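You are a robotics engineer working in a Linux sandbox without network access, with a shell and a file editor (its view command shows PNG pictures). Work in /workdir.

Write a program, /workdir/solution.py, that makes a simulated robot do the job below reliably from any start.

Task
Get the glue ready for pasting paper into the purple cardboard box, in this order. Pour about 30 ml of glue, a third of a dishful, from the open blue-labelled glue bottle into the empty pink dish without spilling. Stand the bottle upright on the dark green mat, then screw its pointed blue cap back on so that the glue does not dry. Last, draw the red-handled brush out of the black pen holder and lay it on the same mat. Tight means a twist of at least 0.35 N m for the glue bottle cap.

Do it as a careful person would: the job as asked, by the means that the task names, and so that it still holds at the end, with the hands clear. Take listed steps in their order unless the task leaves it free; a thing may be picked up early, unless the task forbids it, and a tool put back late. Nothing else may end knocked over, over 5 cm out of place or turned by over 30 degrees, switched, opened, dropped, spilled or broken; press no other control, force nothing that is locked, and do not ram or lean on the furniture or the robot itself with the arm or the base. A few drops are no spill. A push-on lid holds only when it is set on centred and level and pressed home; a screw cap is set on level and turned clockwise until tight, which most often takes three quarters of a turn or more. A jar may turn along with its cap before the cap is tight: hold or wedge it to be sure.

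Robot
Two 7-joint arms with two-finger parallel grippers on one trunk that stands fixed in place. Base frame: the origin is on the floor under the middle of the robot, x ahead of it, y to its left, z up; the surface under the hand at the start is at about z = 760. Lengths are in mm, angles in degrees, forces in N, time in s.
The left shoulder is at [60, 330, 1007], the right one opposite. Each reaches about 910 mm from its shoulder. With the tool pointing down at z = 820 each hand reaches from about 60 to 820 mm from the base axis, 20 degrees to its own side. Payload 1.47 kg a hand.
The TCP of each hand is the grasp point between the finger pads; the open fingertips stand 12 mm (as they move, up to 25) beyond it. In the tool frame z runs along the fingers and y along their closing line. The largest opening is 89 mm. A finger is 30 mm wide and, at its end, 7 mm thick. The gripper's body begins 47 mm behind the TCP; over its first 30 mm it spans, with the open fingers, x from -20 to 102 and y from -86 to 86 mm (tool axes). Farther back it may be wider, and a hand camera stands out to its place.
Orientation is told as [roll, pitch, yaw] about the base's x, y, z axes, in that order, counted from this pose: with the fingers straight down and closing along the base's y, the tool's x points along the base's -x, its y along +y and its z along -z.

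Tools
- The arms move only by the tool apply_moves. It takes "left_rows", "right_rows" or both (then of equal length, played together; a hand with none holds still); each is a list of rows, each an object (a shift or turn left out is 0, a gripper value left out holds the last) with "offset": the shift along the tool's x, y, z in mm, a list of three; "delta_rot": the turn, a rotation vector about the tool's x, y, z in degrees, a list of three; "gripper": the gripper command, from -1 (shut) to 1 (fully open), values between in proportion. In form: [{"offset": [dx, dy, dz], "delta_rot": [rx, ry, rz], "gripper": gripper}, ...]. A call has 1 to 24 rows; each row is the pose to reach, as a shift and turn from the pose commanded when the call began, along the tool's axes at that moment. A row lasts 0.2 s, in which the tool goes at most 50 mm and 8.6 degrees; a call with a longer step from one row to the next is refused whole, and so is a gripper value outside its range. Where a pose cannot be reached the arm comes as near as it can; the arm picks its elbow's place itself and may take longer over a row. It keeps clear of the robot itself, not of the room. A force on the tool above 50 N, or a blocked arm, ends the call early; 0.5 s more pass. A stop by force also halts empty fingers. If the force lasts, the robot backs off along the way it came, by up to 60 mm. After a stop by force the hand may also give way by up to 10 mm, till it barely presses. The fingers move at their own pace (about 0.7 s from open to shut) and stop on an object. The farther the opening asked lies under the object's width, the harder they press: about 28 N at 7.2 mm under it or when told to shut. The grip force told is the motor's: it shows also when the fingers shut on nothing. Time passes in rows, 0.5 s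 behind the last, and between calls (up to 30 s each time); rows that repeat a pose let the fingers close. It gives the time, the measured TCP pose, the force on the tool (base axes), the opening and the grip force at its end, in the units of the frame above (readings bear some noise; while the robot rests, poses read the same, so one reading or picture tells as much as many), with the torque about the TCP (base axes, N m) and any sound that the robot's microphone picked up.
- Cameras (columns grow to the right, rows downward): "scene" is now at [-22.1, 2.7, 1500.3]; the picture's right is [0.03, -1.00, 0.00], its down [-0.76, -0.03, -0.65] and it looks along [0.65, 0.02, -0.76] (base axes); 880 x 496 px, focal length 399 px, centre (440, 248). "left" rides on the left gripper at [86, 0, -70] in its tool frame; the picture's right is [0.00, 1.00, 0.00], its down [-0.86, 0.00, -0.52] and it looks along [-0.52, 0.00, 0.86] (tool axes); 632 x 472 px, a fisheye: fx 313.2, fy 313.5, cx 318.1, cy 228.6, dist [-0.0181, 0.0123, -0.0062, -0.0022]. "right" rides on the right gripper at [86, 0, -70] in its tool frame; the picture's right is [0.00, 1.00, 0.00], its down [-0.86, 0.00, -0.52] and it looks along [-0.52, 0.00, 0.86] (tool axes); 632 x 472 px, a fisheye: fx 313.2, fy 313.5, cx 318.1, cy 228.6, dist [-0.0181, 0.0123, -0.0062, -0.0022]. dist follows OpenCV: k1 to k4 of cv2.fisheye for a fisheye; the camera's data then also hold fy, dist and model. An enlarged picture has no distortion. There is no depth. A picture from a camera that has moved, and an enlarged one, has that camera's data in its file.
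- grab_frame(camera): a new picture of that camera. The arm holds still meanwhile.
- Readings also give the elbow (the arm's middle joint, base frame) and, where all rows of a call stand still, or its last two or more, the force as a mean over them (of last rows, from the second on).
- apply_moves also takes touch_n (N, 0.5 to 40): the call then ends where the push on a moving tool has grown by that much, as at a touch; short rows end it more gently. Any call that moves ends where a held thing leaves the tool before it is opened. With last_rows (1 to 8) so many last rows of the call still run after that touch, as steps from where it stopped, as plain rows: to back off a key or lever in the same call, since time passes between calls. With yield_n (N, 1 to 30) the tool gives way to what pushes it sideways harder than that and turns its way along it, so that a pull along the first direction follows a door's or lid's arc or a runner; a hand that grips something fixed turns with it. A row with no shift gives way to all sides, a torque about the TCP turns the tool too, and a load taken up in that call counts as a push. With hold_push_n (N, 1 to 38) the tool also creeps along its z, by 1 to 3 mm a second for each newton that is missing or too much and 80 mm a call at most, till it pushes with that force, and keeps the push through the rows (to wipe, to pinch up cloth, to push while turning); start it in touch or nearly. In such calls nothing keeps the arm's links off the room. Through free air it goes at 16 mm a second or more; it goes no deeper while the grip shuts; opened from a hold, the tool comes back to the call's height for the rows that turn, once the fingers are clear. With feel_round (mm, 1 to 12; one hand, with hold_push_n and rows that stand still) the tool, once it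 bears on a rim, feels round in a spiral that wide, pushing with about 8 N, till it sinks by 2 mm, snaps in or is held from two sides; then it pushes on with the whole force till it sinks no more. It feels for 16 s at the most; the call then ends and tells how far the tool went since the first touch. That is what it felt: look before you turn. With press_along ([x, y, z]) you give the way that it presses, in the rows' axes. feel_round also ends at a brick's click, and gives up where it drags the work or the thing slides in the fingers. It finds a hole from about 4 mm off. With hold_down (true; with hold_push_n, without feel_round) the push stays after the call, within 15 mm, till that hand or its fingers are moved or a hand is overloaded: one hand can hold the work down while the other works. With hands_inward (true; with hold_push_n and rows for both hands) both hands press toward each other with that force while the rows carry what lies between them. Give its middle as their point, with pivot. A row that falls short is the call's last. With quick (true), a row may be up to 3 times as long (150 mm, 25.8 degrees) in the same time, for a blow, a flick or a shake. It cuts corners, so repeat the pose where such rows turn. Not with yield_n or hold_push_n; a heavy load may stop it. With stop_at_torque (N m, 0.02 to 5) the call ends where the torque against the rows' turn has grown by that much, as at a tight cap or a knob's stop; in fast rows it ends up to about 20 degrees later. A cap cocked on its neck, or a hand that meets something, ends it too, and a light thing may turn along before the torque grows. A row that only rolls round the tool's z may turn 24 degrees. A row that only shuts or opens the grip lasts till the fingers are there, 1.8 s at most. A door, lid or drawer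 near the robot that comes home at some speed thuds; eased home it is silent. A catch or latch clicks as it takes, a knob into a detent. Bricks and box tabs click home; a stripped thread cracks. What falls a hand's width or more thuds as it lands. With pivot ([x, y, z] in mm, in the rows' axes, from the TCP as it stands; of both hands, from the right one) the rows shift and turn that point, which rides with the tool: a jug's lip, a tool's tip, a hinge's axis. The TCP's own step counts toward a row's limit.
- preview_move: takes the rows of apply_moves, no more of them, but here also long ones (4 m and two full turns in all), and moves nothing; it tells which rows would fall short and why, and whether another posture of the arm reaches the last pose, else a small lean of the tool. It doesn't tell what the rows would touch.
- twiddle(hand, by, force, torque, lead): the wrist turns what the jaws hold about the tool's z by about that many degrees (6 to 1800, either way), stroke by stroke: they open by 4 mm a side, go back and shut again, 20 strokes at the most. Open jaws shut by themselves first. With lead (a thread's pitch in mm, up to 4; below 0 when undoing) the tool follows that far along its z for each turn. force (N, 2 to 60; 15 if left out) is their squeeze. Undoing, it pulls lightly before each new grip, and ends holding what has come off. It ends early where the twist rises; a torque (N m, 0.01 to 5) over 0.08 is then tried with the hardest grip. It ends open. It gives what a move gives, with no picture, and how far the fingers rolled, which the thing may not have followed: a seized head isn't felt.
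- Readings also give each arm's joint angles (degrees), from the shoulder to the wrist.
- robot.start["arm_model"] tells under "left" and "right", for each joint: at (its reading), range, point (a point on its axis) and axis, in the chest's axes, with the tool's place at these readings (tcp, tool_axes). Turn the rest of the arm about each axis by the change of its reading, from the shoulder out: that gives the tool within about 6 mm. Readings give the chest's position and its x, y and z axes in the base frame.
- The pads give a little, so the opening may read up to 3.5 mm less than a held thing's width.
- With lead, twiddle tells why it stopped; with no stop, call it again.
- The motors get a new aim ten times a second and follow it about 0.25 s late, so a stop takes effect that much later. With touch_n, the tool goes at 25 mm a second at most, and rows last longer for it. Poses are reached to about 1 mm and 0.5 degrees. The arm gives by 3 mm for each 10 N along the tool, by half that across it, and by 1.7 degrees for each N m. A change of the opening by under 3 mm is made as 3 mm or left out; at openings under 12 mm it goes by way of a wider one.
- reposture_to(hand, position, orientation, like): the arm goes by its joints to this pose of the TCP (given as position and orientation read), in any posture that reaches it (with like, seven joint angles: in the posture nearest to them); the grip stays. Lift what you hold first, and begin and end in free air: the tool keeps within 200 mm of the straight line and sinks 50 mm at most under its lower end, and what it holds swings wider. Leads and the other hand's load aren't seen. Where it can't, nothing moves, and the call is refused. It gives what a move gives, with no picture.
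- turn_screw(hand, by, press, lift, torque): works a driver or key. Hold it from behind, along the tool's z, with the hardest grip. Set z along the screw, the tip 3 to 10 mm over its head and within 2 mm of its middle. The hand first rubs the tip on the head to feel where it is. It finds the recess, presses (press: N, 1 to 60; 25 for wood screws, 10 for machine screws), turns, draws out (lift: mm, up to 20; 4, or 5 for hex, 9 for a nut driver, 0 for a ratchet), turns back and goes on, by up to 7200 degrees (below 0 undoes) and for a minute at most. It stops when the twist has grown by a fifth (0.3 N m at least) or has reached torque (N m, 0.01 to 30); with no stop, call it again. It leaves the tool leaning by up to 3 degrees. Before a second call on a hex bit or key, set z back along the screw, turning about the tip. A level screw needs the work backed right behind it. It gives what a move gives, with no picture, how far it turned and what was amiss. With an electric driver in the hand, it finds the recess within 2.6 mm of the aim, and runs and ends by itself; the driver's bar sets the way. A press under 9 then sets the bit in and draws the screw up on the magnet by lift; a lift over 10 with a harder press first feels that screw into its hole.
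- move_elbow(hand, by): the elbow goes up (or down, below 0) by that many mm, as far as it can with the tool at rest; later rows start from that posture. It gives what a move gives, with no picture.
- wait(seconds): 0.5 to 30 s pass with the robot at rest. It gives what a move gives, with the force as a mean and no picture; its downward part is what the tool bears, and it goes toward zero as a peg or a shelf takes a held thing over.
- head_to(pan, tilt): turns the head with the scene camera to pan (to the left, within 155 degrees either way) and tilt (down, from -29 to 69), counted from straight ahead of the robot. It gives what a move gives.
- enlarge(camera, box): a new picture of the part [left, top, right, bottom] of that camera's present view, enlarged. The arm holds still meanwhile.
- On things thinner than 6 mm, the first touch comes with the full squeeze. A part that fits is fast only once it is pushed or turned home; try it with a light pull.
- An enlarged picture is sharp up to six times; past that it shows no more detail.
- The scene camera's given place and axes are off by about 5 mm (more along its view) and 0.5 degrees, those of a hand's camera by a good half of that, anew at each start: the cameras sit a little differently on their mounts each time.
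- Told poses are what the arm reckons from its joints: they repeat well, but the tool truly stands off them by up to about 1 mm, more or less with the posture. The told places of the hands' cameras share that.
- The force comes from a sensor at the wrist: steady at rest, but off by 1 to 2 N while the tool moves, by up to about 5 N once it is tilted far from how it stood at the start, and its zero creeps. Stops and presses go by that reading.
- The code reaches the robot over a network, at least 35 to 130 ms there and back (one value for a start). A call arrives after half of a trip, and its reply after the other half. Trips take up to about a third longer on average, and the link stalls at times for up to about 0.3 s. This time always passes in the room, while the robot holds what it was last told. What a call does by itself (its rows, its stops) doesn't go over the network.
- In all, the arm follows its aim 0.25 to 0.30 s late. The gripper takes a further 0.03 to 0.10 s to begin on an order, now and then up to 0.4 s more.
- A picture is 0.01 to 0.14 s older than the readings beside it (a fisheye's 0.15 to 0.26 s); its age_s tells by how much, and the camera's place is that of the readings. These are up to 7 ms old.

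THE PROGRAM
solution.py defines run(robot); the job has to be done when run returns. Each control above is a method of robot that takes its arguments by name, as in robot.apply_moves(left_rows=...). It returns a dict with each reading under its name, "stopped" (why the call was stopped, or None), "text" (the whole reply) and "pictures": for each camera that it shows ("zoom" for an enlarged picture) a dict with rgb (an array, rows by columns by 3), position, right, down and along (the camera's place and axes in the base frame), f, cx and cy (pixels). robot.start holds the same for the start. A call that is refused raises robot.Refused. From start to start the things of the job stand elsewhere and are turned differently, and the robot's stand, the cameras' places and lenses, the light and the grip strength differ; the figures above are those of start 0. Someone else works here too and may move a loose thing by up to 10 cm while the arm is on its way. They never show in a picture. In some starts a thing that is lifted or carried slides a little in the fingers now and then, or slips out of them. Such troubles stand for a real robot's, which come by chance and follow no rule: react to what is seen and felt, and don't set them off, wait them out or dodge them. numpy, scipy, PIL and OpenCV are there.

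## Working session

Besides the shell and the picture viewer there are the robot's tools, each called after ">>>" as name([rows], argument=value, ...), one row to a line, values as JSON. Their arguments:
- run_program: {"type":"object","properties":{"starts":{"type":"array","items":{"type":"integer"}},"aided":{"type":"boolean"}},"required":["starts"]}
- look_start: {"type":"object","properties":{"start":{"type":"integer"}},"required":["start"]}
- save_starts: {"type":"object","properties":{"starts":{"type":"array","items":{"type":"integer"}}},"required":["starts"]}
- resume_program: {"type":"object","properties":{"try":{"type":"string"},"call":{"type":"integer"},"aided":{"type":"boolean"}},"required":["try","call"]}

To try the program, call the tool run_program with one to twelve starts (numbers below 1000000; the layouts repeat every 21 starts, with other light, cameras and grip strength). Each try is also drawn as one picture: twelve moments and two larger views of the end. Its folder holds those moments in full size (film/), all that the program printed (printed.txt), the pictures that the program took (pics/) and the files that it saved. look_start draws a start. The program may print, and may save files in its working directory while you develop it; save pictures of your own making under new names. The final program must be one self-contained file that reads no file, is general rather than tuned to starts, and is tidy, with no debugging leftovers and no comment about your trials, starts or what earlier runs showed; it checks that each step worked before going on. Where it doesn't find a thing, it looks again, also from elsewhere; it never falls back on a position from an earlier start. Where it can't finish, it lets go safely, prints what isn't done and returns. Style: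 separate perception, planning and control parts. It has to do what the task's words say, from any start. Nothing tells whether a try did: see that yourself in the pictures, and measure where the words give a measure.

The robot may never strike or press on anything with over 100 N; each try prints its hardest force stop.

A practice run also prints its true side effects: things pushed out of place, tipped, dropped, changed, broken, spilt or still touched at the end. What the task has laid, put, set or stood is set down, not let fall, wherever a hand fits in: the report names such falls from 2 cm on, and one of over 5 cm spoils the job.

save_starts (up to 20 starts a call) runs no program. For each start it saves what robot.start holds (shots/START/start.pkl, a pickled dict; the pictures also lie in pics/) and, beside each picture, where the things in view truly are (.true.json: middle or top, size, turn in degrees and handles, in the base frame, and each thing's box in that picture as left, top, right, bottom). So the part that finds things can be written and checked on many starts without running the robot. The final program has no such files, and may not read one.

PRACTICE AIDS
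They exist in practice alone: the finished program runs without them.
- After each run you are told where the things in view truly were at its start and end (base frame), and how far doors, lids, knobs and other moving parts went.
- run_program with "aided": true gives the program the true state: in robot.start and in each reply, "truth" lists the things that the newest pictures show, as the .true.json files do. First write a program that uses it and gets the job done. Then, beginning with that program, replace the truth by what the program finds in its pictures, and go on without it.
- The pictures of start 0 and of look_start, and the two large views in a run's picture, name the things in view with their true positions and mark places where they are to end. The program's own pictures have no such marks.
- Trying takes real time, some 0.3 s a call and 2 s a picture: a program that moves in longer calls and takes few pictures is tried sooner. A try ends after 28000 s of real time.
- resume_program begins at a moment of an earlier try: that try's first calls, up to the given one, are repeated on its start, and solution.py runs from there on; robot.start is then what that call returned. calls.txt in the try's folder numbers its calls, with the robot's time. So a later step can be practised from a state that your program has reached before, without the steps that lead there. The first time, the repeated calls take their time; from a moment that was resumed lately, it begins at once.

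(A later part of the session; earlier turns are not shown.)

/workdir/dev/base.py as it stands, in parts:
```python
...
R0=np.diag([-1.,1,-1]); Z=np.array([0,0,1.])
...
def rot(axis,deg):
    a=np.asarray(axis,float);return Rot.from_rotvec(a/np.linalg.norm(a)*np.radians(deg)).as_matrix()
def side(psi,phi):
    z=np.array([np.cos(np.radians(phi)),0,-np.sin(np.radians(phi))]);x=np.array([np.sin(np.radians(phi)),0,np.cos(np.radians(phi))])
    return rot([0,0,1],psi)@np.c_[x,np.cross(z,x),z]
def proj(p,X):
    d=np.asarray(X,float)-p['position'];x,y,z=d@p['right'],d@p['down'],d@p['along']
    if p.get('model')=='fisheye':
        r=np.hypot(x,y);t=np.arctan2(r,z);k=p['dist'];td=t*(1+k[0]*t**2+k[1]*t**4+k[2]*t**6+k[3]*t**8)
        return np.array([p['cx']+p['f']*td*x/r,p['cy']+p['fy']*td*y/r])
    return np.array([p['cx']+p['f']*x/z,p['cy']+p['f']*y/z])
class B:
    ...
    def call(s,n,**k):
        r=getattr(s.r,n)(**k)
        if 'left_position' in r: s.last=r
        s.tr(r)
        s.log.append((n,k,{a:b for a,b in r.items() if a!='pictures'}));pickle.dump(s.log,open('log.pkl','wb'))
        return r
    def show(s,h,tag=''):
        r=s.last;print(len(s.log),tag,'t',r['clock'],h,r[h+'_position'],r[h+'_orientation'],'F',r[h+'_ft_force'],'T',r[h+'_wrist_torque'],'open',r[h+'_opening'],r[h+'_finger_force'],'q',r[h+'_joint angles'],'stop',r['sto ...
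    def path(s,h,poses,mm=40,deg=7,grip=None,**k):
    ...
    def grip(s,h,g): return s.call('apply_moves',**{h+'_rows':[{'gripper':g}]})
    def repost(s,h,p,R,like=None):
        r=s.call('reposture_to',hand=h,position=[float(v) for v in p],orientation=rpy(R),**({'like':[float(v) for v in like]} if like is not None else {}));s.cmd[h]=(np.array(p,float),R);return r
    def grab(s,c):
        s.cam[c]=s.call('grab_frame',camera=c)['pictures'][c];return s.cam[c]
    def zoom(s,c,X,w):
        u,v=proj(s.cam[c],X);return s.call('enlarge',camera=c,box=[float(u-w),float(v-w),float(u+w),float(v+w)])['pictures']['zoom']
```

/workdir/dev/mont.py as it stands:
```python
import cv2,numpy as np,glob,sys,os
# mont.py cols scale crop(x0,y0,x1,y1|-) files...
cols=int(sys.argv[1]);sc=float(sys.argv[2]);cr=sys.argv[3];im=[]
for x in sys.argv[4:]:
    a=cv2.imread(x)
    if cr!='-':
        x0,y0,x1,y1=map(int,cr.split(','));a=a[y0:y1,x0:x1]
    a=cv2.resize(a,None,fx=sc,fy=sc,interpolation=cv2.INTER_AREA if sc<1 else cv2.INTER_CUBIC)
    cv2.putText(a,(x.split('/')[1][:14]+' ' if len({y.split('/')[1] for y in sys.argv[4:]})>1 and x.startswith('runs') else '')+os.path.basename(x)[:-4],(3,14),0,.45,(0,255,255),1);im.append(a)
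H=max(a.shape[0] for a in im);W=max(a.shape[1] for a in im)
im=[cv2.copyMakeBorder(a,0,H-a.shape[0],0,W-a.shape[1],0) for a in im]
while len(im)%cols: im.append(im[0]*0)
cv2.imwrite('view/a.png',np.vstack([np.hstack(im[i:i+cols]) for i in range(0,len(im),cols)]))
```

>>> run_program(starts=[0], aided=true)

```text
start 0: the program crashed; ended at 10 s after 9 calls; force stops 0; side effects: none; picture: runs/006_start0/film.png
truly, at the start (base frame, mm): glue bottle middle [530.0, 39.0, 834.0], turned -81.0 degrees; mixing dish middle [304.0, 167.0, 777.0], turned -107.0 degrees; craft mat middle [779.0, 186.0, 764.0], turned -90.0 degrees; glue brush middle [816.0, -207.0, 851.0], turned 0.0 degrees; alcohol bottle cap middle [510.0, -290.0, 863.0], turned -100.0 degrees; glue bottle cap middle [380.0, -130.0, 781.0], turned -90.0 degrees; bow middle [489.0, -112.0, 765.0], turned -95.0 degrees; alcohol bottle middle [510.0, -290.0, 814.0], turned -100.0 degrees; stirring stick middle [490.0, 260.0, 761.0], turned -93.0 degrees; lime paint cap middle [604.0, -177.0, 806.0], turned 140.0 degrees; white paint cap middle [632.0, -179.0, 824.0], turned 130.0 degrees; pen middle [559.0, -214.0, 763.0], turned 164.0 degrees; burnisher middle [555.0, 253.0, 764.0], turned -86.0 degrees; paint bottle middle [604.0, -177.0, 784.0], turned 140.0 degrees; paint bottle middle [632.0, -179.0, 793.0], turned 130.0 degrees; foam strip middle [614.0, 237.0, 761.0], turned 84.0 degrees
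truly, at the end (base frame, mm): glue bottle middle [530.0, 39.0, 834.0], turned -81.0 degrees; mixing dish middle [304.0, 167.0, 777.0], turned -107.0 degrees; craft mat middle [779.0, 186.0, 764.0], turned -90.0 degrees; glue brush middle [816.0, -207.0, 851.0], turned 0.0 degrees; bow middle [489.0, -112.0, 765.0], turned -95.0 degrees; glue bottle cap middle [380.0, -130.0, 781.0], turned -90.0 degrees; cardboard offcut middle [649.0, -109.0, 761.0], turned -90.0 degrees; lime paint cap middle [604.0, -177.0, 806.0], turned 140.0 degrees; paint bottle middle [604.0, -177.0, 784.0], turned 140.0 degrees; pen middle [559.0, -214.0, 763.0], turned 164.0 degrees; rolled paper middle [672.0, -110.0, 781.0], its own corners [[756.0, -68.0, 793.0], [755.0, -123.0, 790.0], [595.0, -163.0, 787.0], [601.0, -124.0, 801.0]], 26% lying open; white paint cap middle [632.0, -179.0, 824.0], turned 130.0 degrees; paint bottle middle [632.0, -179.0, 793.0], turned 130.0 degrees; straightedge middle [696.0, -39.0, 761.0], turned 174.0 degrees; stirring stick middle [490.0, 260.0, 761.0], turned -93.0 degrees; alcohol bottle middle [510.0, -290.0, 814.0], turned -100.0 degrees
1  t 2.4 left [299.9, 480.1, 1119.8] [-0.2, -0.1, 0.0] F [-0.1, 0.1, 0.0] T [-0.01, -0.01, 0.0] open 88.8 0.0 q [52.1, -63.6, -37.8, 119.8, -36.5, 113.0, -163.2] stop None []
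Traceback (most recent call last):
  File "solution.py", line 67, in run
    views()
    ~~~~~^^
  File "solution.py", line 65, in views
    b.path('right',[(g-90*fw,R)]);b.grab('right');b.zoom('right',bot+10*Z,130)
                                                  ~~~~~~^^^^^^^^^^^^^^^^^^^^^^
  File "solution.py", line 53, in zoom
    u,v=proj(s.cam[c],X);return s.call('enlarge',camera=c,box=[float(u-w),float(v-w),float(u+w),float(v+w)])['pictures']['zoom']
                                ~~~~~~^^^^^^^^^^^^^^^^^^^^^^^^^^^^^^^^^^^^^^^^^^^^^^^^^^^^^^^^^^^^^^^^^^^^^^
  File "solution.py", line 26, in call
    r=getattr(s.r,n)(**k)
Refused: -2.885342614050998 is not a number from 0 to 472
```

```bash
cd /workdir; python3 - <<'E'
s=open('dev/base.py').read()
s=s.replace("u,v=proj(s.cam[c],X);return","u,v=proj(s.cam[c],X);H,W=s.cam[c]['rgb'].shape[:2];u=np.clip(u,w,W-w);v=np.clip(v,w,H-w);return")
open('dev/base.py','w').write(s)
E
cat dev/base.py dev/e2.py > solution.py
```

```text
(no output)
```

>>> run_program(starts=[0], aided=true)

```text
start 0: the program ran to its end; ended at 289 s after 175 calls; force stops 1, the hardest at 60 N; side effects: glue bottle tipped; spilled 34 ml or g; spare dish was pushed out of place; something was spilt; picture: runs/007_start0/film.png
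truly, at the start (base frame, mm): glue bottle middle [530.0, 39.0, 834.0], turned -81.0 degrees; mixing dish middle [304.0, 167.0, 777.0], turned -107.0 degrees; craft mat middle [779.0, 186.0, 764.0], turned -90.0 degrees; glue brush middle [816.0, -207.0, 851.0], turned 0.0 degrees; alcohol bottle cap middle [510.0, -290.0, 863.0], turned -100.0 degrees; glue bottle cap middle [380.0, -130.0, 781.0], turned -90.0 degrees; bow middle [489.0, -112.0, 765.0], turned -95.0 degrees; alcohol bottle middle [510.0, -290.0, 814.0], turned -100.0 degrees; stirring stick middle [490.0, 260.0, 761.0], turned -93.0 degrees; lime paint cap middle [604.0, -177.0, 806.0], turned 140.0 degrees; white paint cap middle [632.0, -179.0, 824.0], turned 130.0 degrees; pen middle [559.0, -214.0, 763.0], turned 164.0 degrees; burnisher middle [555.0, 253.0, 764.0], turned -86.0 degrees; paint bottle middle [604.0, -177.0, 784.0], turned 140.0 degrees; paint bottle middle [632.0, -179.0, 793.0], turned 130.0 degrees; foam strip middle [614.0, 237.0, 761.0], turned 84.0 degrees
truly, at the end (base frame, mm): glue bottle middle [475.0, 14.0, 786.0], turned -60.0 degrees; mixing dish middle [244.0, 227.0, 777.0], turned -180.0 degrees; craft mat middle [779.0, 186.0, 764.0], turned -90.0 degrees; glue brush middle [816.0, -207.0, 851.0], turned 0.0 degrees; straightedge middle [696.0, -39.0, 761.0], turned 174.0 degrees; cardboard offcut middle [649.0, -109.0, 761.0], turned -90.0 degrees; rolled paper middle [672.0, -110.0, 781.0], its own corners [[756.0, -68.0, 793.0], [755.0, -123.0, 790.0], [595.0, -163.0, 787.0], [601.0, -124.0, 801.0]], 26% lying open; foam strip middle [614.0, 237.0, 761.0], turned 84.0 degrees; lime paint cap middle [604.0, -177.0, 806.0], turned 140.0 degrees; burnisher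 middle [555.0, 253.0, 764.0], turned -86.0 degrees; paint bottle middle [604.0, -177.0, 784.0], turned 140.0 degrees; stirring stick middle [490.0, 260.0, 761.0], turned -93.0 degrees; paint bottle middle [632.0, -179.0, 793.0], turned 130.0 degrees; plastic palette middle [652.0, -227.0, 761.0], turned -90.0 degrees; glitter glue tube middle [668.0, -216.0, 768.0], turned 71.0 degrees; red lid middle [737.0, -194.0, 826.0], turned -90.0 degrees
, -2.4] T [0.0, -0.05, 0.07] open 21.4 28.1 q [-13.2, 48.5, 71.0, 138.6, -20.1, 7.1, 42.9] stop None []
55 80 t 117.3 right [225.1, 158.0, 839.2] [-44.9, -7.6, -157.4] F [0.5, 0.4, -2.3] T [0.01, -0.06, 0.05] open 21.4 27.3 q [-14.1, 50.2, 71.9, 137.9, -19.5, 9.0, 42.7] stop None []
62 81 t 123.6 right [225.5, 157.7, 840.7] [-45.0, -8.9, -157.4] F [0.6, 0.3, -2.4] T [0.03, -0.05, 0.05] open 21.4 28.0 q [-14.8, 51.0, 72.5, 137.5, -19.0, 10.4, 42.7] stop None []
69 82 t 130.0 right [225.0, 157.7, 842.1] [-45.4, -9.7, -157.4] F [0.6, 0.1, -2.3] T [0.04, -0.06, 0.03] open 21.4 28.3 q [-15.1, 51.8, 72.9, 137.2, -18.7, 11.2, 42.6] stop None []
82 83 t 141.8 right [224.8, 157.9, 843.2] [-45.7, -10.6, -157.3] F [-0.1, 0.3, -2.1] T [0.0, -0.13, 0.01] open 21.4 27.7 q [-15.5, 52.5, 73.2, 136.9, -18.4, 12.0, 42.5] stop None []
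95 84 t 153.7 right [224.8, 158.1, 844.5] [-46.2, -11.7, -157.2] F [0.3, 0.6, -1.9] T [-0.04, -0.12, 0.04] open 21.4 27.8 q [-15.9, 53.6, 73.6, 136.5, -18.0, 13.0, 42.4] stop None []
108 85 t 165.5 right [225.1, 157.9, 845.9] [-46.3, -12.7, -157.2] F [0.0, 0.8, -2.1] T [-0.03, -0.12, 0.04] open 21.4 27.9 q [-16.3, 54.1, 74.0, 136.1, -17.5, 14.1, 42.4] stop None []
121 86 t 177.3 right [225.1, 157.7, 847.5] [-46.6, -13.5, -157.1] F [0.1, 1.0, -1.6] T [-0.1, -0.13, 0.07] open 21.4 28.1 q [-16.7, 54.7, 74.4, 135.8, -17.1, 15.0, 42.4] stop None []
STOP clock: 205.8
left_position: [299.9, 479.0, 1119.8]
left_orientation: [0.1, 0.2, -0.1]
left_ft_force: [0.3, 0.3, 0.4]
left_wrist_torque: [-0.06, 0.04, -0.01]
left_opening: 88.8
left_finger_force: 0.1
left_joint angles: [58.8, -67.8, -37.5, 119.0, -39.4, 117.5, -158.1]
left_elbow: [-45.0, 565.0, 1156.0]
right_position: [540.8, 44.3, 907.2]
right_orientation: [-2.8, 70.4, -153.0]
right_ft_force: [-0.5, -2.3, -3.2]
right_wrist_torque: [0.25, -0.27, 0.26]
right_opening: 21.4
right_finger_force: 27.8
right_joint angles: [40.2, 31.2, 5.1, 134.2, 17.5, -57.0, -6.4]
right_elbow: [207.1, -200.0, 1230.0]
right joints allow a turn about the tool's z of: [290.0, -300.0]
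chest position: [0.0, -0.0, 1007.0]
chest axes: [[1.0, 0.0, -0.0001], [0.0, 1.0, 0.0001], [0.0001, -0.0001, 1.0]]
head pan, tilt: [0.1, 55.0]
stops so far: 1, the hardest at 60 N
stopped in row 4 (right hand): the force on the tool passed its limit at 60 N (the readings are from after the stop); the commanded pose is now the measured one
weigh 239.3 [-2.7, -2.7, -2.6, -2.7, -2.9, -2.9] -2.75
weigh 279.0 [-1.2, -1.3, -1.3, -1.3, -1.2, -1.4] -1.283
```

```bash
cd /workdir; grep -E '^([0-9]+ |weigh|stopped)' runs/007_start0/printed.txt | cut -c1-230 | head -8; ls runs/007_start0/pics | grep -v json | tr '\n' ' ' | cut -c1-400; python3 - <<'E'
import pickle
L=pickle.load(open('runs/007_start0/log.pkl','rb'))
for i,(n,k,r) in enumerate(L[:56]):
    if n in('apply_moves','reposture_to'): print(i+1,n,r['clock'],r['right_position'],r['right_opening'],r['right_ft_force'],r['right_joint angles'],[l for l in r['text'].split('\n') if 'sound' in l or 'heard' in l])
E
```

```text
1  t 2.4 left [299.4, 480.1, 1119.7] [-0.2, -0.1, 0.0] F [0.2, 0.2, -0.1] T [-0.03, 0.03, 0.0] open 88.8 0.0 q [52.0, -63.7, -37.7, 119.8, -36.4, 113.1, -163.2] stop None []
weigh 32.9 [-1.1, -1.1, -1.1, -1.1, -1.2, -1.1, -1.2, -1.1, -1.1, -1.1, -1.0, -1.1, -1.1, -1.1, -1.2, -1.2, -1.2, -1.3, -1.2, -1.2] -1.14
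weigh 66.3 [-1.1, -1.0, -1.1, -1.3, -1.2, -1.2] -1.15
weigh 102.5 [-2.7, -2.6, -2.8, -2.7, -2.6, -2.5] -2.65
stopped in row 4 (right hand): the held thing left the tool; the commanded pose is now the measured one
46  t 106.5 left [300.6, 177.3, 936.6] [0.1, 0.1, -60.0] F [0.6, 0.8, 0.2] T [-0.1, 0.1, -0.01] open 88.8 0.1 q [95.0, -60.2, -50.6, 150.3, -42.9, 81.0, -167.8] stop None []
51  t 116.2 right [225.2, 157.8, 836.8] [-44.2, -5.9, -157.5] F [0.6, 0.6, -2.4] T [0.0, -0.05, 0.07] open 21.4 28.1 q [-13.2, 48.5, 71.0, 138.6, -20.1, 7.1, 42.9] stop None []
55 80 t 117.3 right [225.1, 158.0, 839.2] [-44.9, -7.6, -157.4] F [0.5, 0.4, -2.3] T [0.01, -0.06, 0.05] open 21.4 27.3 q [-14.1, 50.2, 71.9, 137.9, -19.5, 9.0, 42.7] stop None []
000_left.png 000_right.png 000_scene.png 006_right.png 007_zoom.png 009_right.png 010_zoom.png 064_left.png 065_zoom.png 071_scene.png 072_right.png 073_zoom.png 076_right.png 077_zoom.png 080_right.png 081_zoom.png 084_right.png 085_zoom.png 087_right.png 089_zoom.png 092_right.png 093_zoom.png 095_right.png 096_zoom.png 099_right.png 100_zoom.png 102_right.png 103_zoom.png 106_right.png 107_zoom
1 apply_moves 2.4 [368.4, -133.1, 1096.7] 88.8 [-0.6, -0.3, -0.1] [59.1, -23.3, -20.7, 116.8, -8.1, 85.2, -139.4] []
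3 reposture_to 7.0 [449.8, -7.7, 948.8] 88.8 [0.1, -2.5, -1.2] [38.5, 7.6, 13.1, 156.1, 26.2, -50.7, -9.7] []
4 apply_moves 8.1 [449.3, -7.0, 889.7] 88.8 [-0.2, -2.5, -1.5] [38.0, 22.1, 12.3, 154.1, 21.8, -62.8, -6.5] []
7 apply_moves 9.5 [449.9, -7.2, 829.1] 88.8 [0.0, -2.4, -1.0] [36.6, 37.2, 12.3, 149.2, 18.7, -72.9, -5.7] []
10 apply_moves 11.5 [528.0, 37.5, 829.1] 88.8 [-0.1, -2.8, -1.0] [35.8, 41.1, 9.9, 132.8, 16.8, -60.5, -9.0] []
37 apply_moves 68.1 [527.7, 37.6, 829.6] 50.8 [-0.1, -2.7, -1.2] [35.7, 41.0, 9.9, 132.9, 16.8, -60.5, -9.0] []
38 apply_moves 69.1 [527.3, 37.4, 849.2] 50.8 [0.2, -2.5, -2.6] [35.7, 37.1, 10.2, 134.5, 17.7, -58.3, -9.5] []
45 apply_moves 104.0 [527.3, 38.0, 909.1] 24.8 [-0.3, -2.6, -0.2] [35.8, 25.5, 10.8, 137.6, 20.9, -49.8, -11.3] []
46 apply_moves 106.5 [527.3, 38.5, 911.0] 22.4 [-0.7, -1.7, 2.4] [35.9, 25.4, 10.9, 137.6, 20.9, -49.9, -11.3] []
49 apply_moves 109.9 [527.3, 38.5, 911.2] 22.1 [-0.6, -1.8, 2.6] [35.9, 25.4, 10.9, 137.6, 20.9, -49.9, -11.3] []
50 apply_moves 115.3 [225.7, 158.4, 839.7] 21.4 [0.4, -0.2, -2.0] [-12.0, 44.7, 70.5, 139.5, -20.7, 4.9, 43.9] []
51 apply_moves 116.2 [225.2, 157.8, 836.8] 21.4 [0.6, 0.6, -2.4] [-13.2, 48.5, 71.0, 138.6, -20.1, 7.1, 42.9] []
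55 apply_moves 117.3 [225.1, 158.0, 839.2] 21.4 [0.5, 0.4, -2.3] [-14.1, 50.2, 71.9, 137.9, -19.5, 9.0, 42.7] []
```

View /workdir/runs/007_start0/film.png

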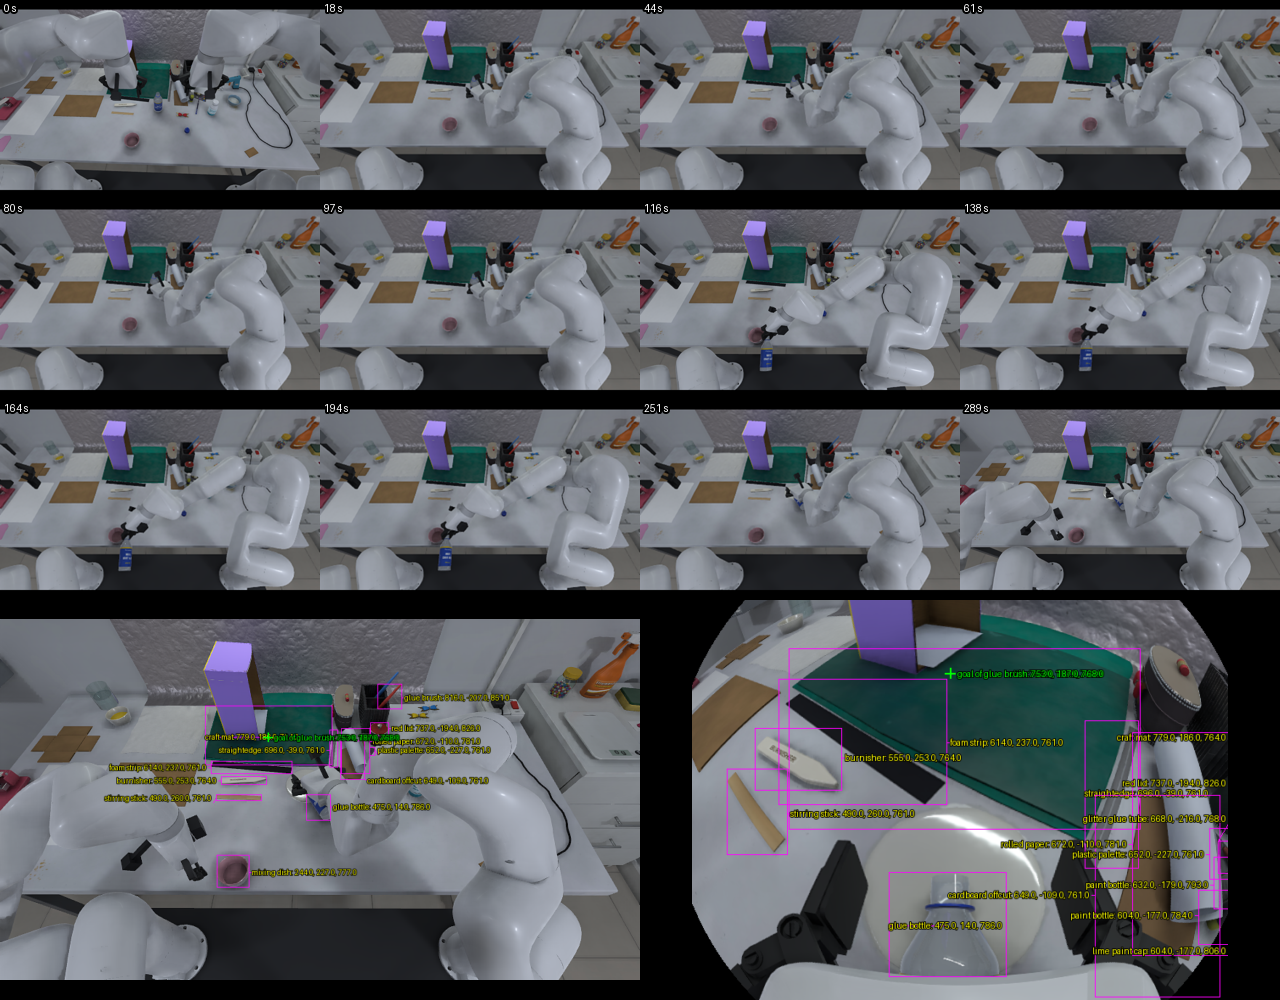

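```bash
cd /workdir
P=runs/007_start0/pics; python3 dev/mont.py 2 1 - $P/007_zoom.png $P/010_zoom.png; cat $P/010_zoom.json
```

```text
{"position": [425.5, -21.2, 936.2], "right": [0.5034, -0.864, 0.0022], "down": [-0.7151, -0.418, -0.5604], "along": [0.4851, 0.2805, -0.8283], "f": 564.5, "cx": 313.3, "cy": 563.5, "age_s": 0.243}
```

View /workdir/view/a.png

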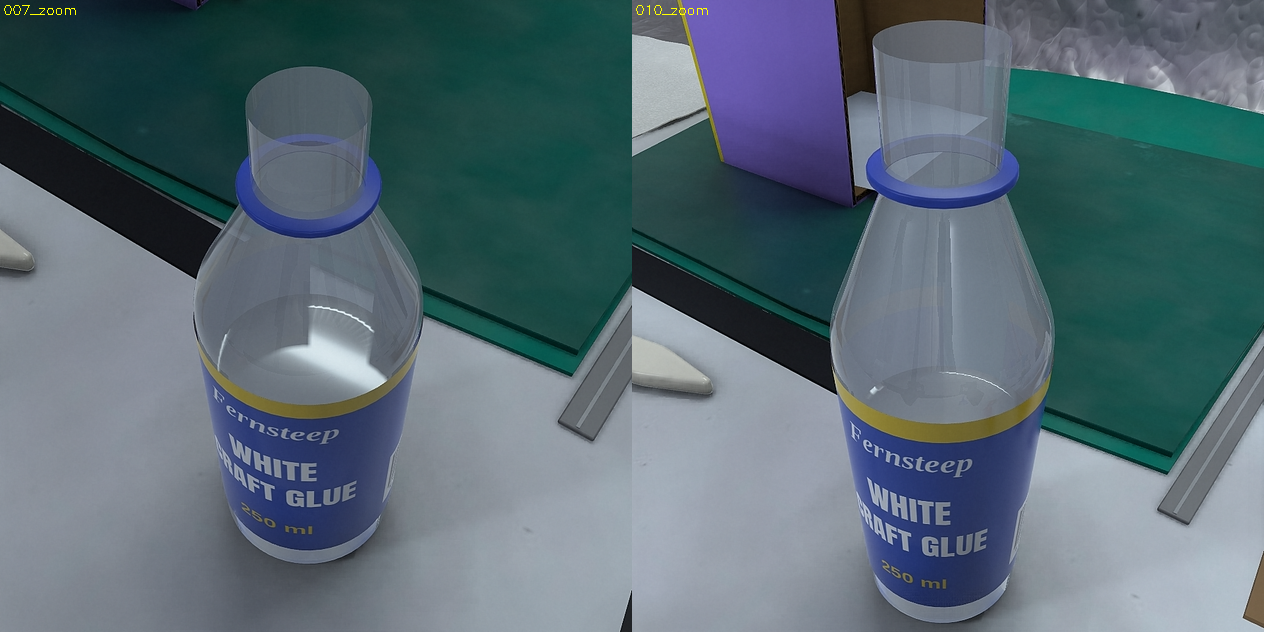

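```bash
cd /workdir; cat > /tmp/p.py <<'E'
import json,numpy as np
from scipy.optimize import least_squares
np.set_printoptions(precision=1,suppress=True)
C=[{k:np.array(v) for k,v in json.load(open(f'runs/007_start0/pics/{n}_zoom.json')).items()} for n in('007','010')]
def ray(p,u,v): return p['along']+p['right']*(u-p['cx'])/p['f']+p['down']*(v-p['cy'])/p['f']
def rz(p,u,v,c,z):
    d=ray(p,u,v);X=p['position']+d*(z-p['position'][2])/d[2];return np.hypot(*(X[:2]-c))
feat={'mouth':[[(309,67),(246,106),(372,106),(309,149)],[(942,20),(873,40),(1012,41),(942,63)]],
'ring':[[(236,186),(381,186),(309,235)],[(867,170),(1019,172),(942,204)]],
'labeltop':[[(307,403),(200,340),(417,350)],[(940,424),(834,372),(1052,375)]],
'labelbot':[[(307,550)],[(940,606)]],
'foot':[[(305,563),(238,520),(379,524)],[(938,623),(874,588),(1008,590)]],
'level':[[(310,306),(222,345),(372,333)],[(942,372),(872,389),(1005,390)]]}
def res(x,names):
    r=[]
    for k,n in enumerate(names):
        for i in(0,1):
            for u,v in feat[n][i]: r.append(rz(C[i],u-632*i,v,x[:2],x[2+2*k])-x[3+2*k])
    return r
names=['mouth','ring','labeltop','foot']
s=least_squares(res,[530,39,908,11,885,14,835,26,760,25],args=(names,));print(s.x,np.array(s.fun))
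c=s.x[:2]
for n,r in(('level',25),('labelbot',26)):
    t=least_squares(lambda z:res(np.r_[c,z,r],[n]),[810]);print(n,t.x,np.array(t.fun))
# silhouette of shoulder
p=C[1]
for (ul,v),(ur,_) in (((880,200),(1004,200)),((865,230),(1020,230)),((851,260),(1035,260)),((838,295),(1049,295)),((831,335),(1055,335)),((834,372),(1052,372))):
    out=[]
    for u in(ul,ur):
        d=ray(p,u-632,v);o=p['position'];t=((c-o[:2])@d[:2])/(d[:2]@d[:2]);X=o+t*d;out.append((np.hypot(*(X[:2]-c)),X[2]))
    print(np.array(out).ravel())
E
python3 /tmp/p.py
```

```text
[528.1  39.3 908.5  11.1 890.7  14.  853.1  26.8 762.4  26.3] [-0.1  0.1 -0.3  0.6  0.  -0.3  0.1 -0.2  0.3 -0.3 -0.2 -0.2  0.3  0.1
 -0.6 -0.2  0.   0.2 -0.1  0.7 -0.4 -0.7 -1.   0.2  1.3  0.6]
level [826.4] [-1.9  0.4 -3.4  0.6  2.4  0.4]
labelbot [773.2] [ 0.2 -0.1]
[ 11.8 885.8  12.  885.8]
[ 15.3 880.7  15.6 880.7]
[ 18.8 875.3  19.3 875.4]
[ 22.5 868.6  23.3 868.7]
[ 25.5 859.9  26.  860. ]
[ 26.4 850.3  26.9 850.4]
```

```bash
cd /workdir; cat > dev/vol.py <<'E'
import numpy as np
PZ=[1,92,99,108,115,121,127,148];PR=[25.2,25.2,24.8,22,18.3,14.7,10.4,10.4]
z=np.arange(1.25,148,.5);r=np.interp(z,PZ,PR)
def V(t,head=0):
    t=np.radians(t) # height of point: z cos t - x sin t ; lip x=+r
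    H=148*np.cos(t)-PR[-1]*np.sin(t)+head
    x0=np.clip((z*np.cos(t)-H)/np.sin(t)/r,-1,1)
    return float(np.sum(r*r*(np.arccos(x0)-x0*np.sqrt(1-x0*x0)))*.5/1000)
if __name__=='__main__':
    print('full',np.sum(np.pi*r*r)*.5/1000)
    for t in range(66,98,2): print(t,round(V(t),1),round(V(t,1),1),round(V(t,2),1),round(V(t,4),1))
E
python3 dev/vol.py
```

```text
full 235.03268778053192
66 213.5 216.0 218.4 222.8
68 208.8 211.6 214.3 219.4
70 203.1 206.3 209.4 215.1
72 195.9 199.6 203.2 209.8
74 186.9 191.2 195.3 203.0
76 175.2 180.2 185.0 194.2
78 160.1 165.7 171.3 182.2
80 143.1 149.1 155.1 166.9
82 125.2 131.3 137.5 149.8
84 107.0 113.1 119.3 131.9
86 88.7 94.8 100.9 113.5
88 70.9 76.7 82.7 95.1
90 53.8 59.4 65.1 77.1
92 38.0 43.1 48.4 59.8
94 24.0 28.4 33.2 43.6
96 12.9 16.3 20.2 29.3
```

```bash
cd /workdir
cat > dev/e2.py <<'E'
def run(robot):
    b=B(robot)
    bot=np.array(b.truth['glue bottle']['centre']);dish=np.array(b.truth['mixing dish']['centre'])
    b.path('left',[([300,480,1120],R0)])
    b.call('head_to',pan=0,tilt=55)
    R=side(30,25);g=np.array([bot[0],bot[1],760+68])-3*R[:,2];fw=np.array([np.cos(np.radians(30)),np.sin(np.radians(30)),0])
    b.repost('right',g-90*fw+120*Z,R,[44,30,1,131,15,-66,-2])
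    def views():
        b.path('right',[(g-90*fw+60*Z,R)]);b.grab('right');b.zoom('right',bot+10*Z,110)
    views();b.path('right',[(g-90*fw,R),(g,R)],mm=15)
    for k in range(3):
        b.grip('right',-1)
        r=b.path('right',[(g+80*Z,R)],mm=15);b.show('right')
        if r['right_opening']>45:break
        b.grip('right',1);b.path('right',[(g-90*fw+60*Z,R)]);b.grab('right');bot=np.array(b.truth['glue bottle']['centre']);print(b.truth['glue bottle']);g=np.array([bot[0],bot[1],760+68])-3*R[:,2]
        b.path('right',[(g-90*fw,R),(g,R)],mm=15)
    RL=rot(Z,-70)@R0;cam=dish+np.array([-70,200,210]);b.path('left',[(cam-RL@np.array([86,0,-70]),RL)]);b.show('left');b.grab('left');b.zoom('left',dish,55)
    lip_t=R.T@(np.array([bot[0],bot[1],908])-g)
    psi=60;d=np.array([np.cos(np.radians(psi+45)),np.sin(np.radians(psi+45)),0]);ax=np.cross(Z,d)
    def pp(t,h=840):
        Rb=rot(ax,t);Rt=Rb@side(psi,25);m=np.array([dish[0],dish[1],h])-Rb@d*11
        return m-Rt@lip_t,Rt
    def neck():
        p,Rt=b.cmd['right'];b.grab('right');b.zoom('right',p+Rt@lip_t*.93,110)
    b.path('right',[pp(30,960),pp(60,890),pp(77)],mm=25,deg=4);b.show('right')
    for t in (77,79,80,80.5,81,81.5,82):
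        b.path('right',[pp(t)],mm=15,deg=2);b.call('wait',seconds=2);b.show('right',t);neck()
    b.zoom('left',dish,55)
    for t,n in ((84,3),(86,8),(87,3)):
        b.path('right',[pp(t)],mm=15,deg=2);b.show('right',t)
        for i in range(n):
            b.call('wait',seconds=2+2*i);b.zoom('left',dish,55);print(b.last['clock'])
        neck()
    for t in (86,85,84,83,82):
        b.path('right',[pp(t)],mm=15,deg=2);b.call('wait',seconds=2);b.show('right',t);neck()
    b.path('right',[pp(77),pp(60,890),pp(30,960),(g+80*Z,R),(g+20*Z,R)],mm=25,deg=4)
    b.zoom('left',dish,55);b.grab('scene');b.zoom('scene',dish,42)
    b.path('right',[(g-5*Z,R)],mm=5,touch_n=3);b.grip('right',1)
    b.path('right',[(g-90*fw,R)]);views()
    b.call('wait',seconds=30);b.zoom('left',dish,55)
E
cat dev/base.py dev/e2.py > solution.py
```

```text
(no output)
```

>>> run_program(starts=[0], aided=true)

```text
start 0: the program ran to its end; ended at 220 s after 112 calls; force stops 0; side effects: none; picture: runs/008_start0/film.png
truly, at the start (base frame, mm): glue bottle middle [530.0, 39.0, 834.0], turned -81.0 degrees; mixing dish middle [304.0, 167.0, 777.0], turned -107.0 degrees; craft mat middle [779.0, 186.0, 764.0], turned -90.0 degrees; glue brush middle [816.0, -207.0, 851.0], turned 0.0 degrees; alcohol bottle cap middle [510.0, -290.0, 863.0], turned -100.0 degrees; glue bottle cap middle [380.0, -130.0, 781.0], turned -90.0 degrees; bow middle [489.0, -112.0, 765.0], turned -95.0 degrees; alcohol bottle middle [510.0, -290.0, 814.0], turned -100.0 degrees; stirring stick middle [490.0, 260.0, 761.0], turned -93.0 degrees; lime paint cap middle [604.0, -177.0, 806.0], turned 140.0 degrees; white paint cap middle [632.0, -179.0, 824.0], turned 130.0 degrees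; pen middle [559.0, -214.0, 763.0], turned 164.0 degrees; burnisher middle [555.0, 253.0, 764.0], turned -86.0 degrees; paint bottle middle [604.0, -177.0, 784.0], turned 140.0 degrees; paint bottle middle [632.0, -179.0, 793.0], turned 130.0 degrees; foam strip middle [614.0, 237.0, 761.0], turned 84.0 degrees
truly, at the end (base frame, mm): glue bottle middle [530.0, 39.0, 834.0], turned -77.0 degrees; mixing dish middle [304.0, 167.0, 777.0], turned -107.0 degrees; craft mat middle [779.0, 186.0, 764.0], turned -90.0 degrees; glue brush middle [816.0, -207.0, 851.0], turned 0.0 degrees; bow middle [489.0, -112.0, 765.0], turned -95.0 degrees; glue bottle cap middle [380.0, -130.0, 781.0], turned -90.0 degrees; lime paint cap middle [604.0, -177.0, 806.0], turned 140.0 degrees; cardboard offcut middle [649.0, -109.0, 761.0], turned -90.0 degrees; paint bottle middle [604.0, -177.0, 784.0], turned 140.0 degrees; white paint cap middle [632.0, -179.0, 824.0], turned 130.0 degrees; pen middle [559.0, -214.0, 763.0], turned 164.0 degrees; rolled paper middle [672.0, -110.0, 781.0], its own corners [[756.0, -68.0, 793.0], [755.0, -123.0, 790.0], [595.0, -163.0, 787.0], [601.0, -124.0, 801.0]], 26% lying open; paint bottle middle [632.0, -179.0, 793.0], turned 130.0 degrees; stirring stick middle [490.0, 260.0, 761.0], turned -93.0 degrees; straightedge middle [696.0, -39.0, 761.0], turned 174.0 degrees; alcohol bottle middle [510.0, -290.0, 814.0], turned -100.0 degrees
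top None []
43 84 t 50.8 right [322.7, 89.1, 844.8] [45.9, -11.7, -92.8] F [-0.6, -1.5, -1.9] T [0.16, -0.09, 0.18] open 50.8 27.1 q [70.8, 45.5, 16.3, 94.9, 115.3, -69.9, -148.4] stop None []
53.4
58.0
64.7
52 86 t 65.8 right [323.0, 89.5, 847.7] [46.5, -13.3, -92.9] F [-0.8, -1.4, -2.2] T [0.14, -0.15, 0.17] open 50.8 28.3 q [72.3, 46.4, 14.5, 92.9, 116.6, -70.9, -150.8] stop None []
68.4
73.0
79.7
88.3
99.0
111.7
126.3
143.0
71 87 t 144.1 right [322.7, 89.7, 849.4] [47.0, -14.5, -93.0] F [-0.7, -1.6, -2.4] T [0.14, -0.15, 0.2] open 50.8 27.3 q [72.5, 47.1, 14.6, 91.9, 116.6, -72.2, -151.7] stop None []
146.7
151.3
158.0
81 86 t 161.7 right [322.2, 89.5, 847.2] [46.5, -13.4, -92.9] F [-0.6, -1.5, -2.0] T [0.15, -0.11, 0.18] open 50.8 27.1 q [72.3, 46.4, 14.7, 92.9, 116.5, -71.1, -150.7] stop None []
85 85 t 165.2 right [322.1, 89.4, 846.2] [46.4, -12.7, -92.9] F [-1.2, -1.9, -2.0] T [0.18, -0.17, 0.24] open 50.8 27.0 q [72.2, 46.1, 14.6, 93.7, 116.3, -70.4, -149.8] stop None []
89 84 t 168.8 right [323.2, 89.5, 844.1] [45.9, -11.6, -92.8] F [-0.9, -1.4, -2.2] T [0.14, -0.16, 0.16] open 50.8 27.5 q [71.9, 45.4, 14.7, 94.6, 116.2, -69.2, -148.9] stop None []
93 83 t 172.4 right [322.5, 89.5, 843.2] [45.8, -10.9, -92.8] F [-1.3, -1.3, -2.0] T [0.12, -0.17, 0.16] open 50.8 27.4 q [72.0, 45.0, 14.7, 95.4, 115.9, -68.5, -147.8] stop None []
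97 82 t 175.9 right [322.3, 89.2, 841.6] [45.3, -9.8, -92.7] F [-0.7, -1.3, -2.2] T [0.13, -0.15, 0.15] open 50.8 27.3 q [71.8, 44.4, 14.8, 96.4, 115.9, -67.4, -146.8] stop None []
STOP clock: 185.2
left_position: [263.7, 287.1, 917.3]
left_orientation: [0.0, 0.1, -69.9]
left_ft_force: [0.2, 0.3, 0.3]
left_wrist_torque: [-0.05, 0.02, -0.01]
left_opening: 88.8
left_finger_force: 0.1
left_joint angles: [90.9, -102.5, -48.7, 159.8, -54.1, 115.2, -175.7]
left_elbow: [104.1, 622.9, 977.9]
right_position: [528.0, 37.7, 829.5]
right_orientation: [0.0, 65.0, -150.1]
right_ft_force: [-0.2, -2.1, -0.9]
right_wrist_torque: [0.16, -0.06, 0.24]
right_opening: 50.2
right_finger_force: 25.7
right_joint angles: [39.2, 40.6, 6.3, 133.0, 16.9, -59.7, -6.4]
right_elbow: [235.2, -179.9, 1196.1]
right joints allow a turn about the tool's z of: [280.0, -300.0]
chest position: [-0.1, 0.1, 1007.0]
chest axes: [[1.0, 0.0, 0.0], [0.0, 1.0, 0.0], [0.0, 0.0, 1.0]]
head pan, tilt: [0.0, 54.9]
stopped in row 5 (right hand): the force on the tool changed by as much as was asked; the commanded pose now lies on the row's line, as far along as the tool got
```

```bash
cd /workdir; cat > dev/ls.py <<'E'
import pickle,sys,glob
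d=sys.argv[1];L=pickle.load(open(d+'/log.pkl','rb'))
f=sorted(glob.glob(d+'/pics/*.png'))[3:]
c=[(n,k) for n,k,r in L if n in('enlarge','grab_frame')]
want=sys.argv[2:]
print(' '.join(x for x,(n,k) in zip(f,c) if n==want[0] and k['camera']==want[1]))
E
python3 dev/mont.py 6 0.42 60,60,572,572 $(python3 dev/ls.py runs/008_start0 enlarge left)
```

```text
(no output)
```

View /workdir/view/a.png

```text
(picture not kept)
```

```bash
cd /workdir; F=$(python3 dev/ls.py runs/008_start0 enlarge right); echo $F | sed 's/runs.008_start0.pics.//g'; python3 dev/mont.py 6 0.36 - $F; grep -E '^[0-9]+ ' runs/008_start0/printed.txt | cut -c1-150 | head -5
```

```text
007_zoom.png 021_zoom.png 026_zoom.png 030_zoom.png 035_zoom.png 039_zoom.png 044_zoom.png 048_zoom.png 060_zoom.png 086_zoom.png 096_zoom.png 101_zoom.png 105_zoom.png 109_zoom.png 114_zoom.png 118_zoom.png 130_zoom.png
9  t 15.3 right [527.4, 37.8, 908.7] [-0.2, 64.8, -150.0] F [-0.1, -2.4, -2.4] T [0.2, -0.1, 0.27] open 50.8 27.2 q [36.4, 25.5, 10.3, 137.5, 21.1, -4
10  t 18.9 left [263.7, 287.1, 917.2] [0.0, 0.1, -69.9] F [-0.1, 0.1, 0.2] T [-0.02, -0.02, 0.0] open 88.8 0.1 q [90.9, -102.5, -48.7, 159.8, -54.1, 1
13  t 24.5 right [322.3, 89.6, 835.0] [43.5, -4.8, -92.4] F [-0.8, -1.7, -1.9] T [0.21, -0.11, 0.2] open 50.8 28.3 q [70.3, 41.5, 15.9, 101.2, 114.1, 
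15 77 t 27.9 right [322.7, 89.3, 834.7] [43.5, -4.8, -92.5] F [-1.0, -1.9, -2.0] T [0.22, -0.14, 0.21] open 50.8 27.2 q [70.3, 41.5, 15.9, 101.2, 114.
19 79 t 31.7 right [322.9, 89.5, 837.8] [44.2, -7.0, -92.5] F [-0.8, -1.7, -2.0] T [0.19, -0.12, 0.18] open 50.8 27.1 q [70.4, 42.9, 16.1, 99.0, 114.6
```

View /workdir/view/a.png

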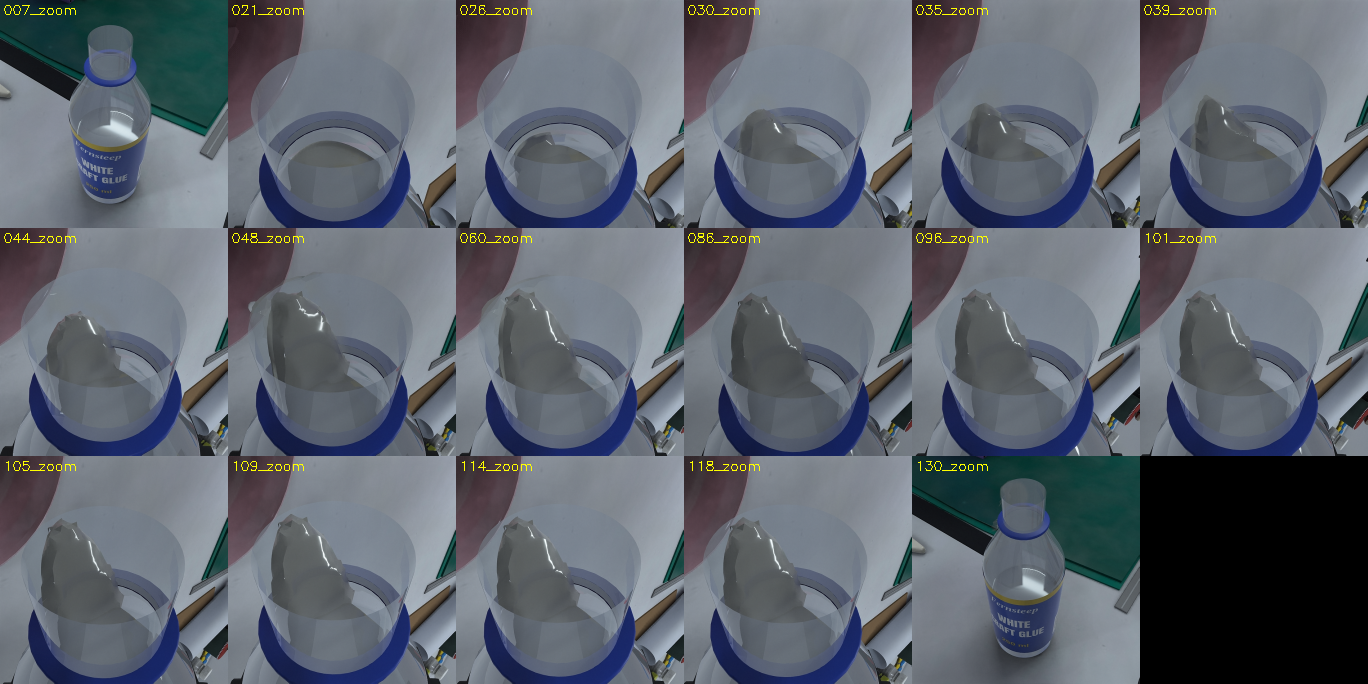

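```bash
cd /workdir; P=runs/008_start0/pics; python3 dev/mont.py 3 1.7 170,180,450,460 $P/007_zoom.png $P/130_zoom.png; cp view/a.png view/b.png; python3 - <<'E'
import cv2,numpy as np
a=cv2.imread('view/b.png')[:,:952];z=cv2.imread('runs/008_start0/pics/124_zoom.png')
import glob;print(sorted(glob.glob('runs/008_start0/pics/12*.png')))
E
python3 - <<'E'
import cv2,numpy as np,subprocess
a=cv2.imread('view/b.png')[:,:952]
f=subprocess.check_output('python3 dev/ls.py runs/008_start0 enlarge scene',shell=True,text=True).split()[0]
z=cv2.resize(cv2.imread(f)[80:400,280:600],(476,476),interpolation=cv2.INTER_CUBIC)
cv2.imwrite('view/a.png',np.hstack([a,z]))
import pickle
L=pickle.load(open('runs/008_start0/log.pkl','rb'))
print([(round(r['clock']),r['right_ft_force'][2]) for n,k,r in L if n=='wait'])
E
```

```text
['runs/008_start0/pics/122_zoom.png', 'runs/008_start0/pics/123_scene.png', 'runs/008_start0/pics/124_zoom.png', 'runs/008_start0/pics/129_right.png']
[(28, -2.0), (32, -2.0), (35, -2.3), (39, -2.3), (42, -2.1), (46, -1.9), (50, -2.0), (53, -2.0), (58, -2.1), (65, -2.2), (68, -2.1), (73, -2.0), (80, -2.1), (88, -2.2), (99, -2.1), (112, -2.2), (126, -2.1), (143, -2.0), (147, -2.3), (151, -2.4), (158, -2.3), (162, -2.0), (165, -2.0), (169, -2.2), (172, -2.0), (176, -2.2), (220, -1.0)]
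```

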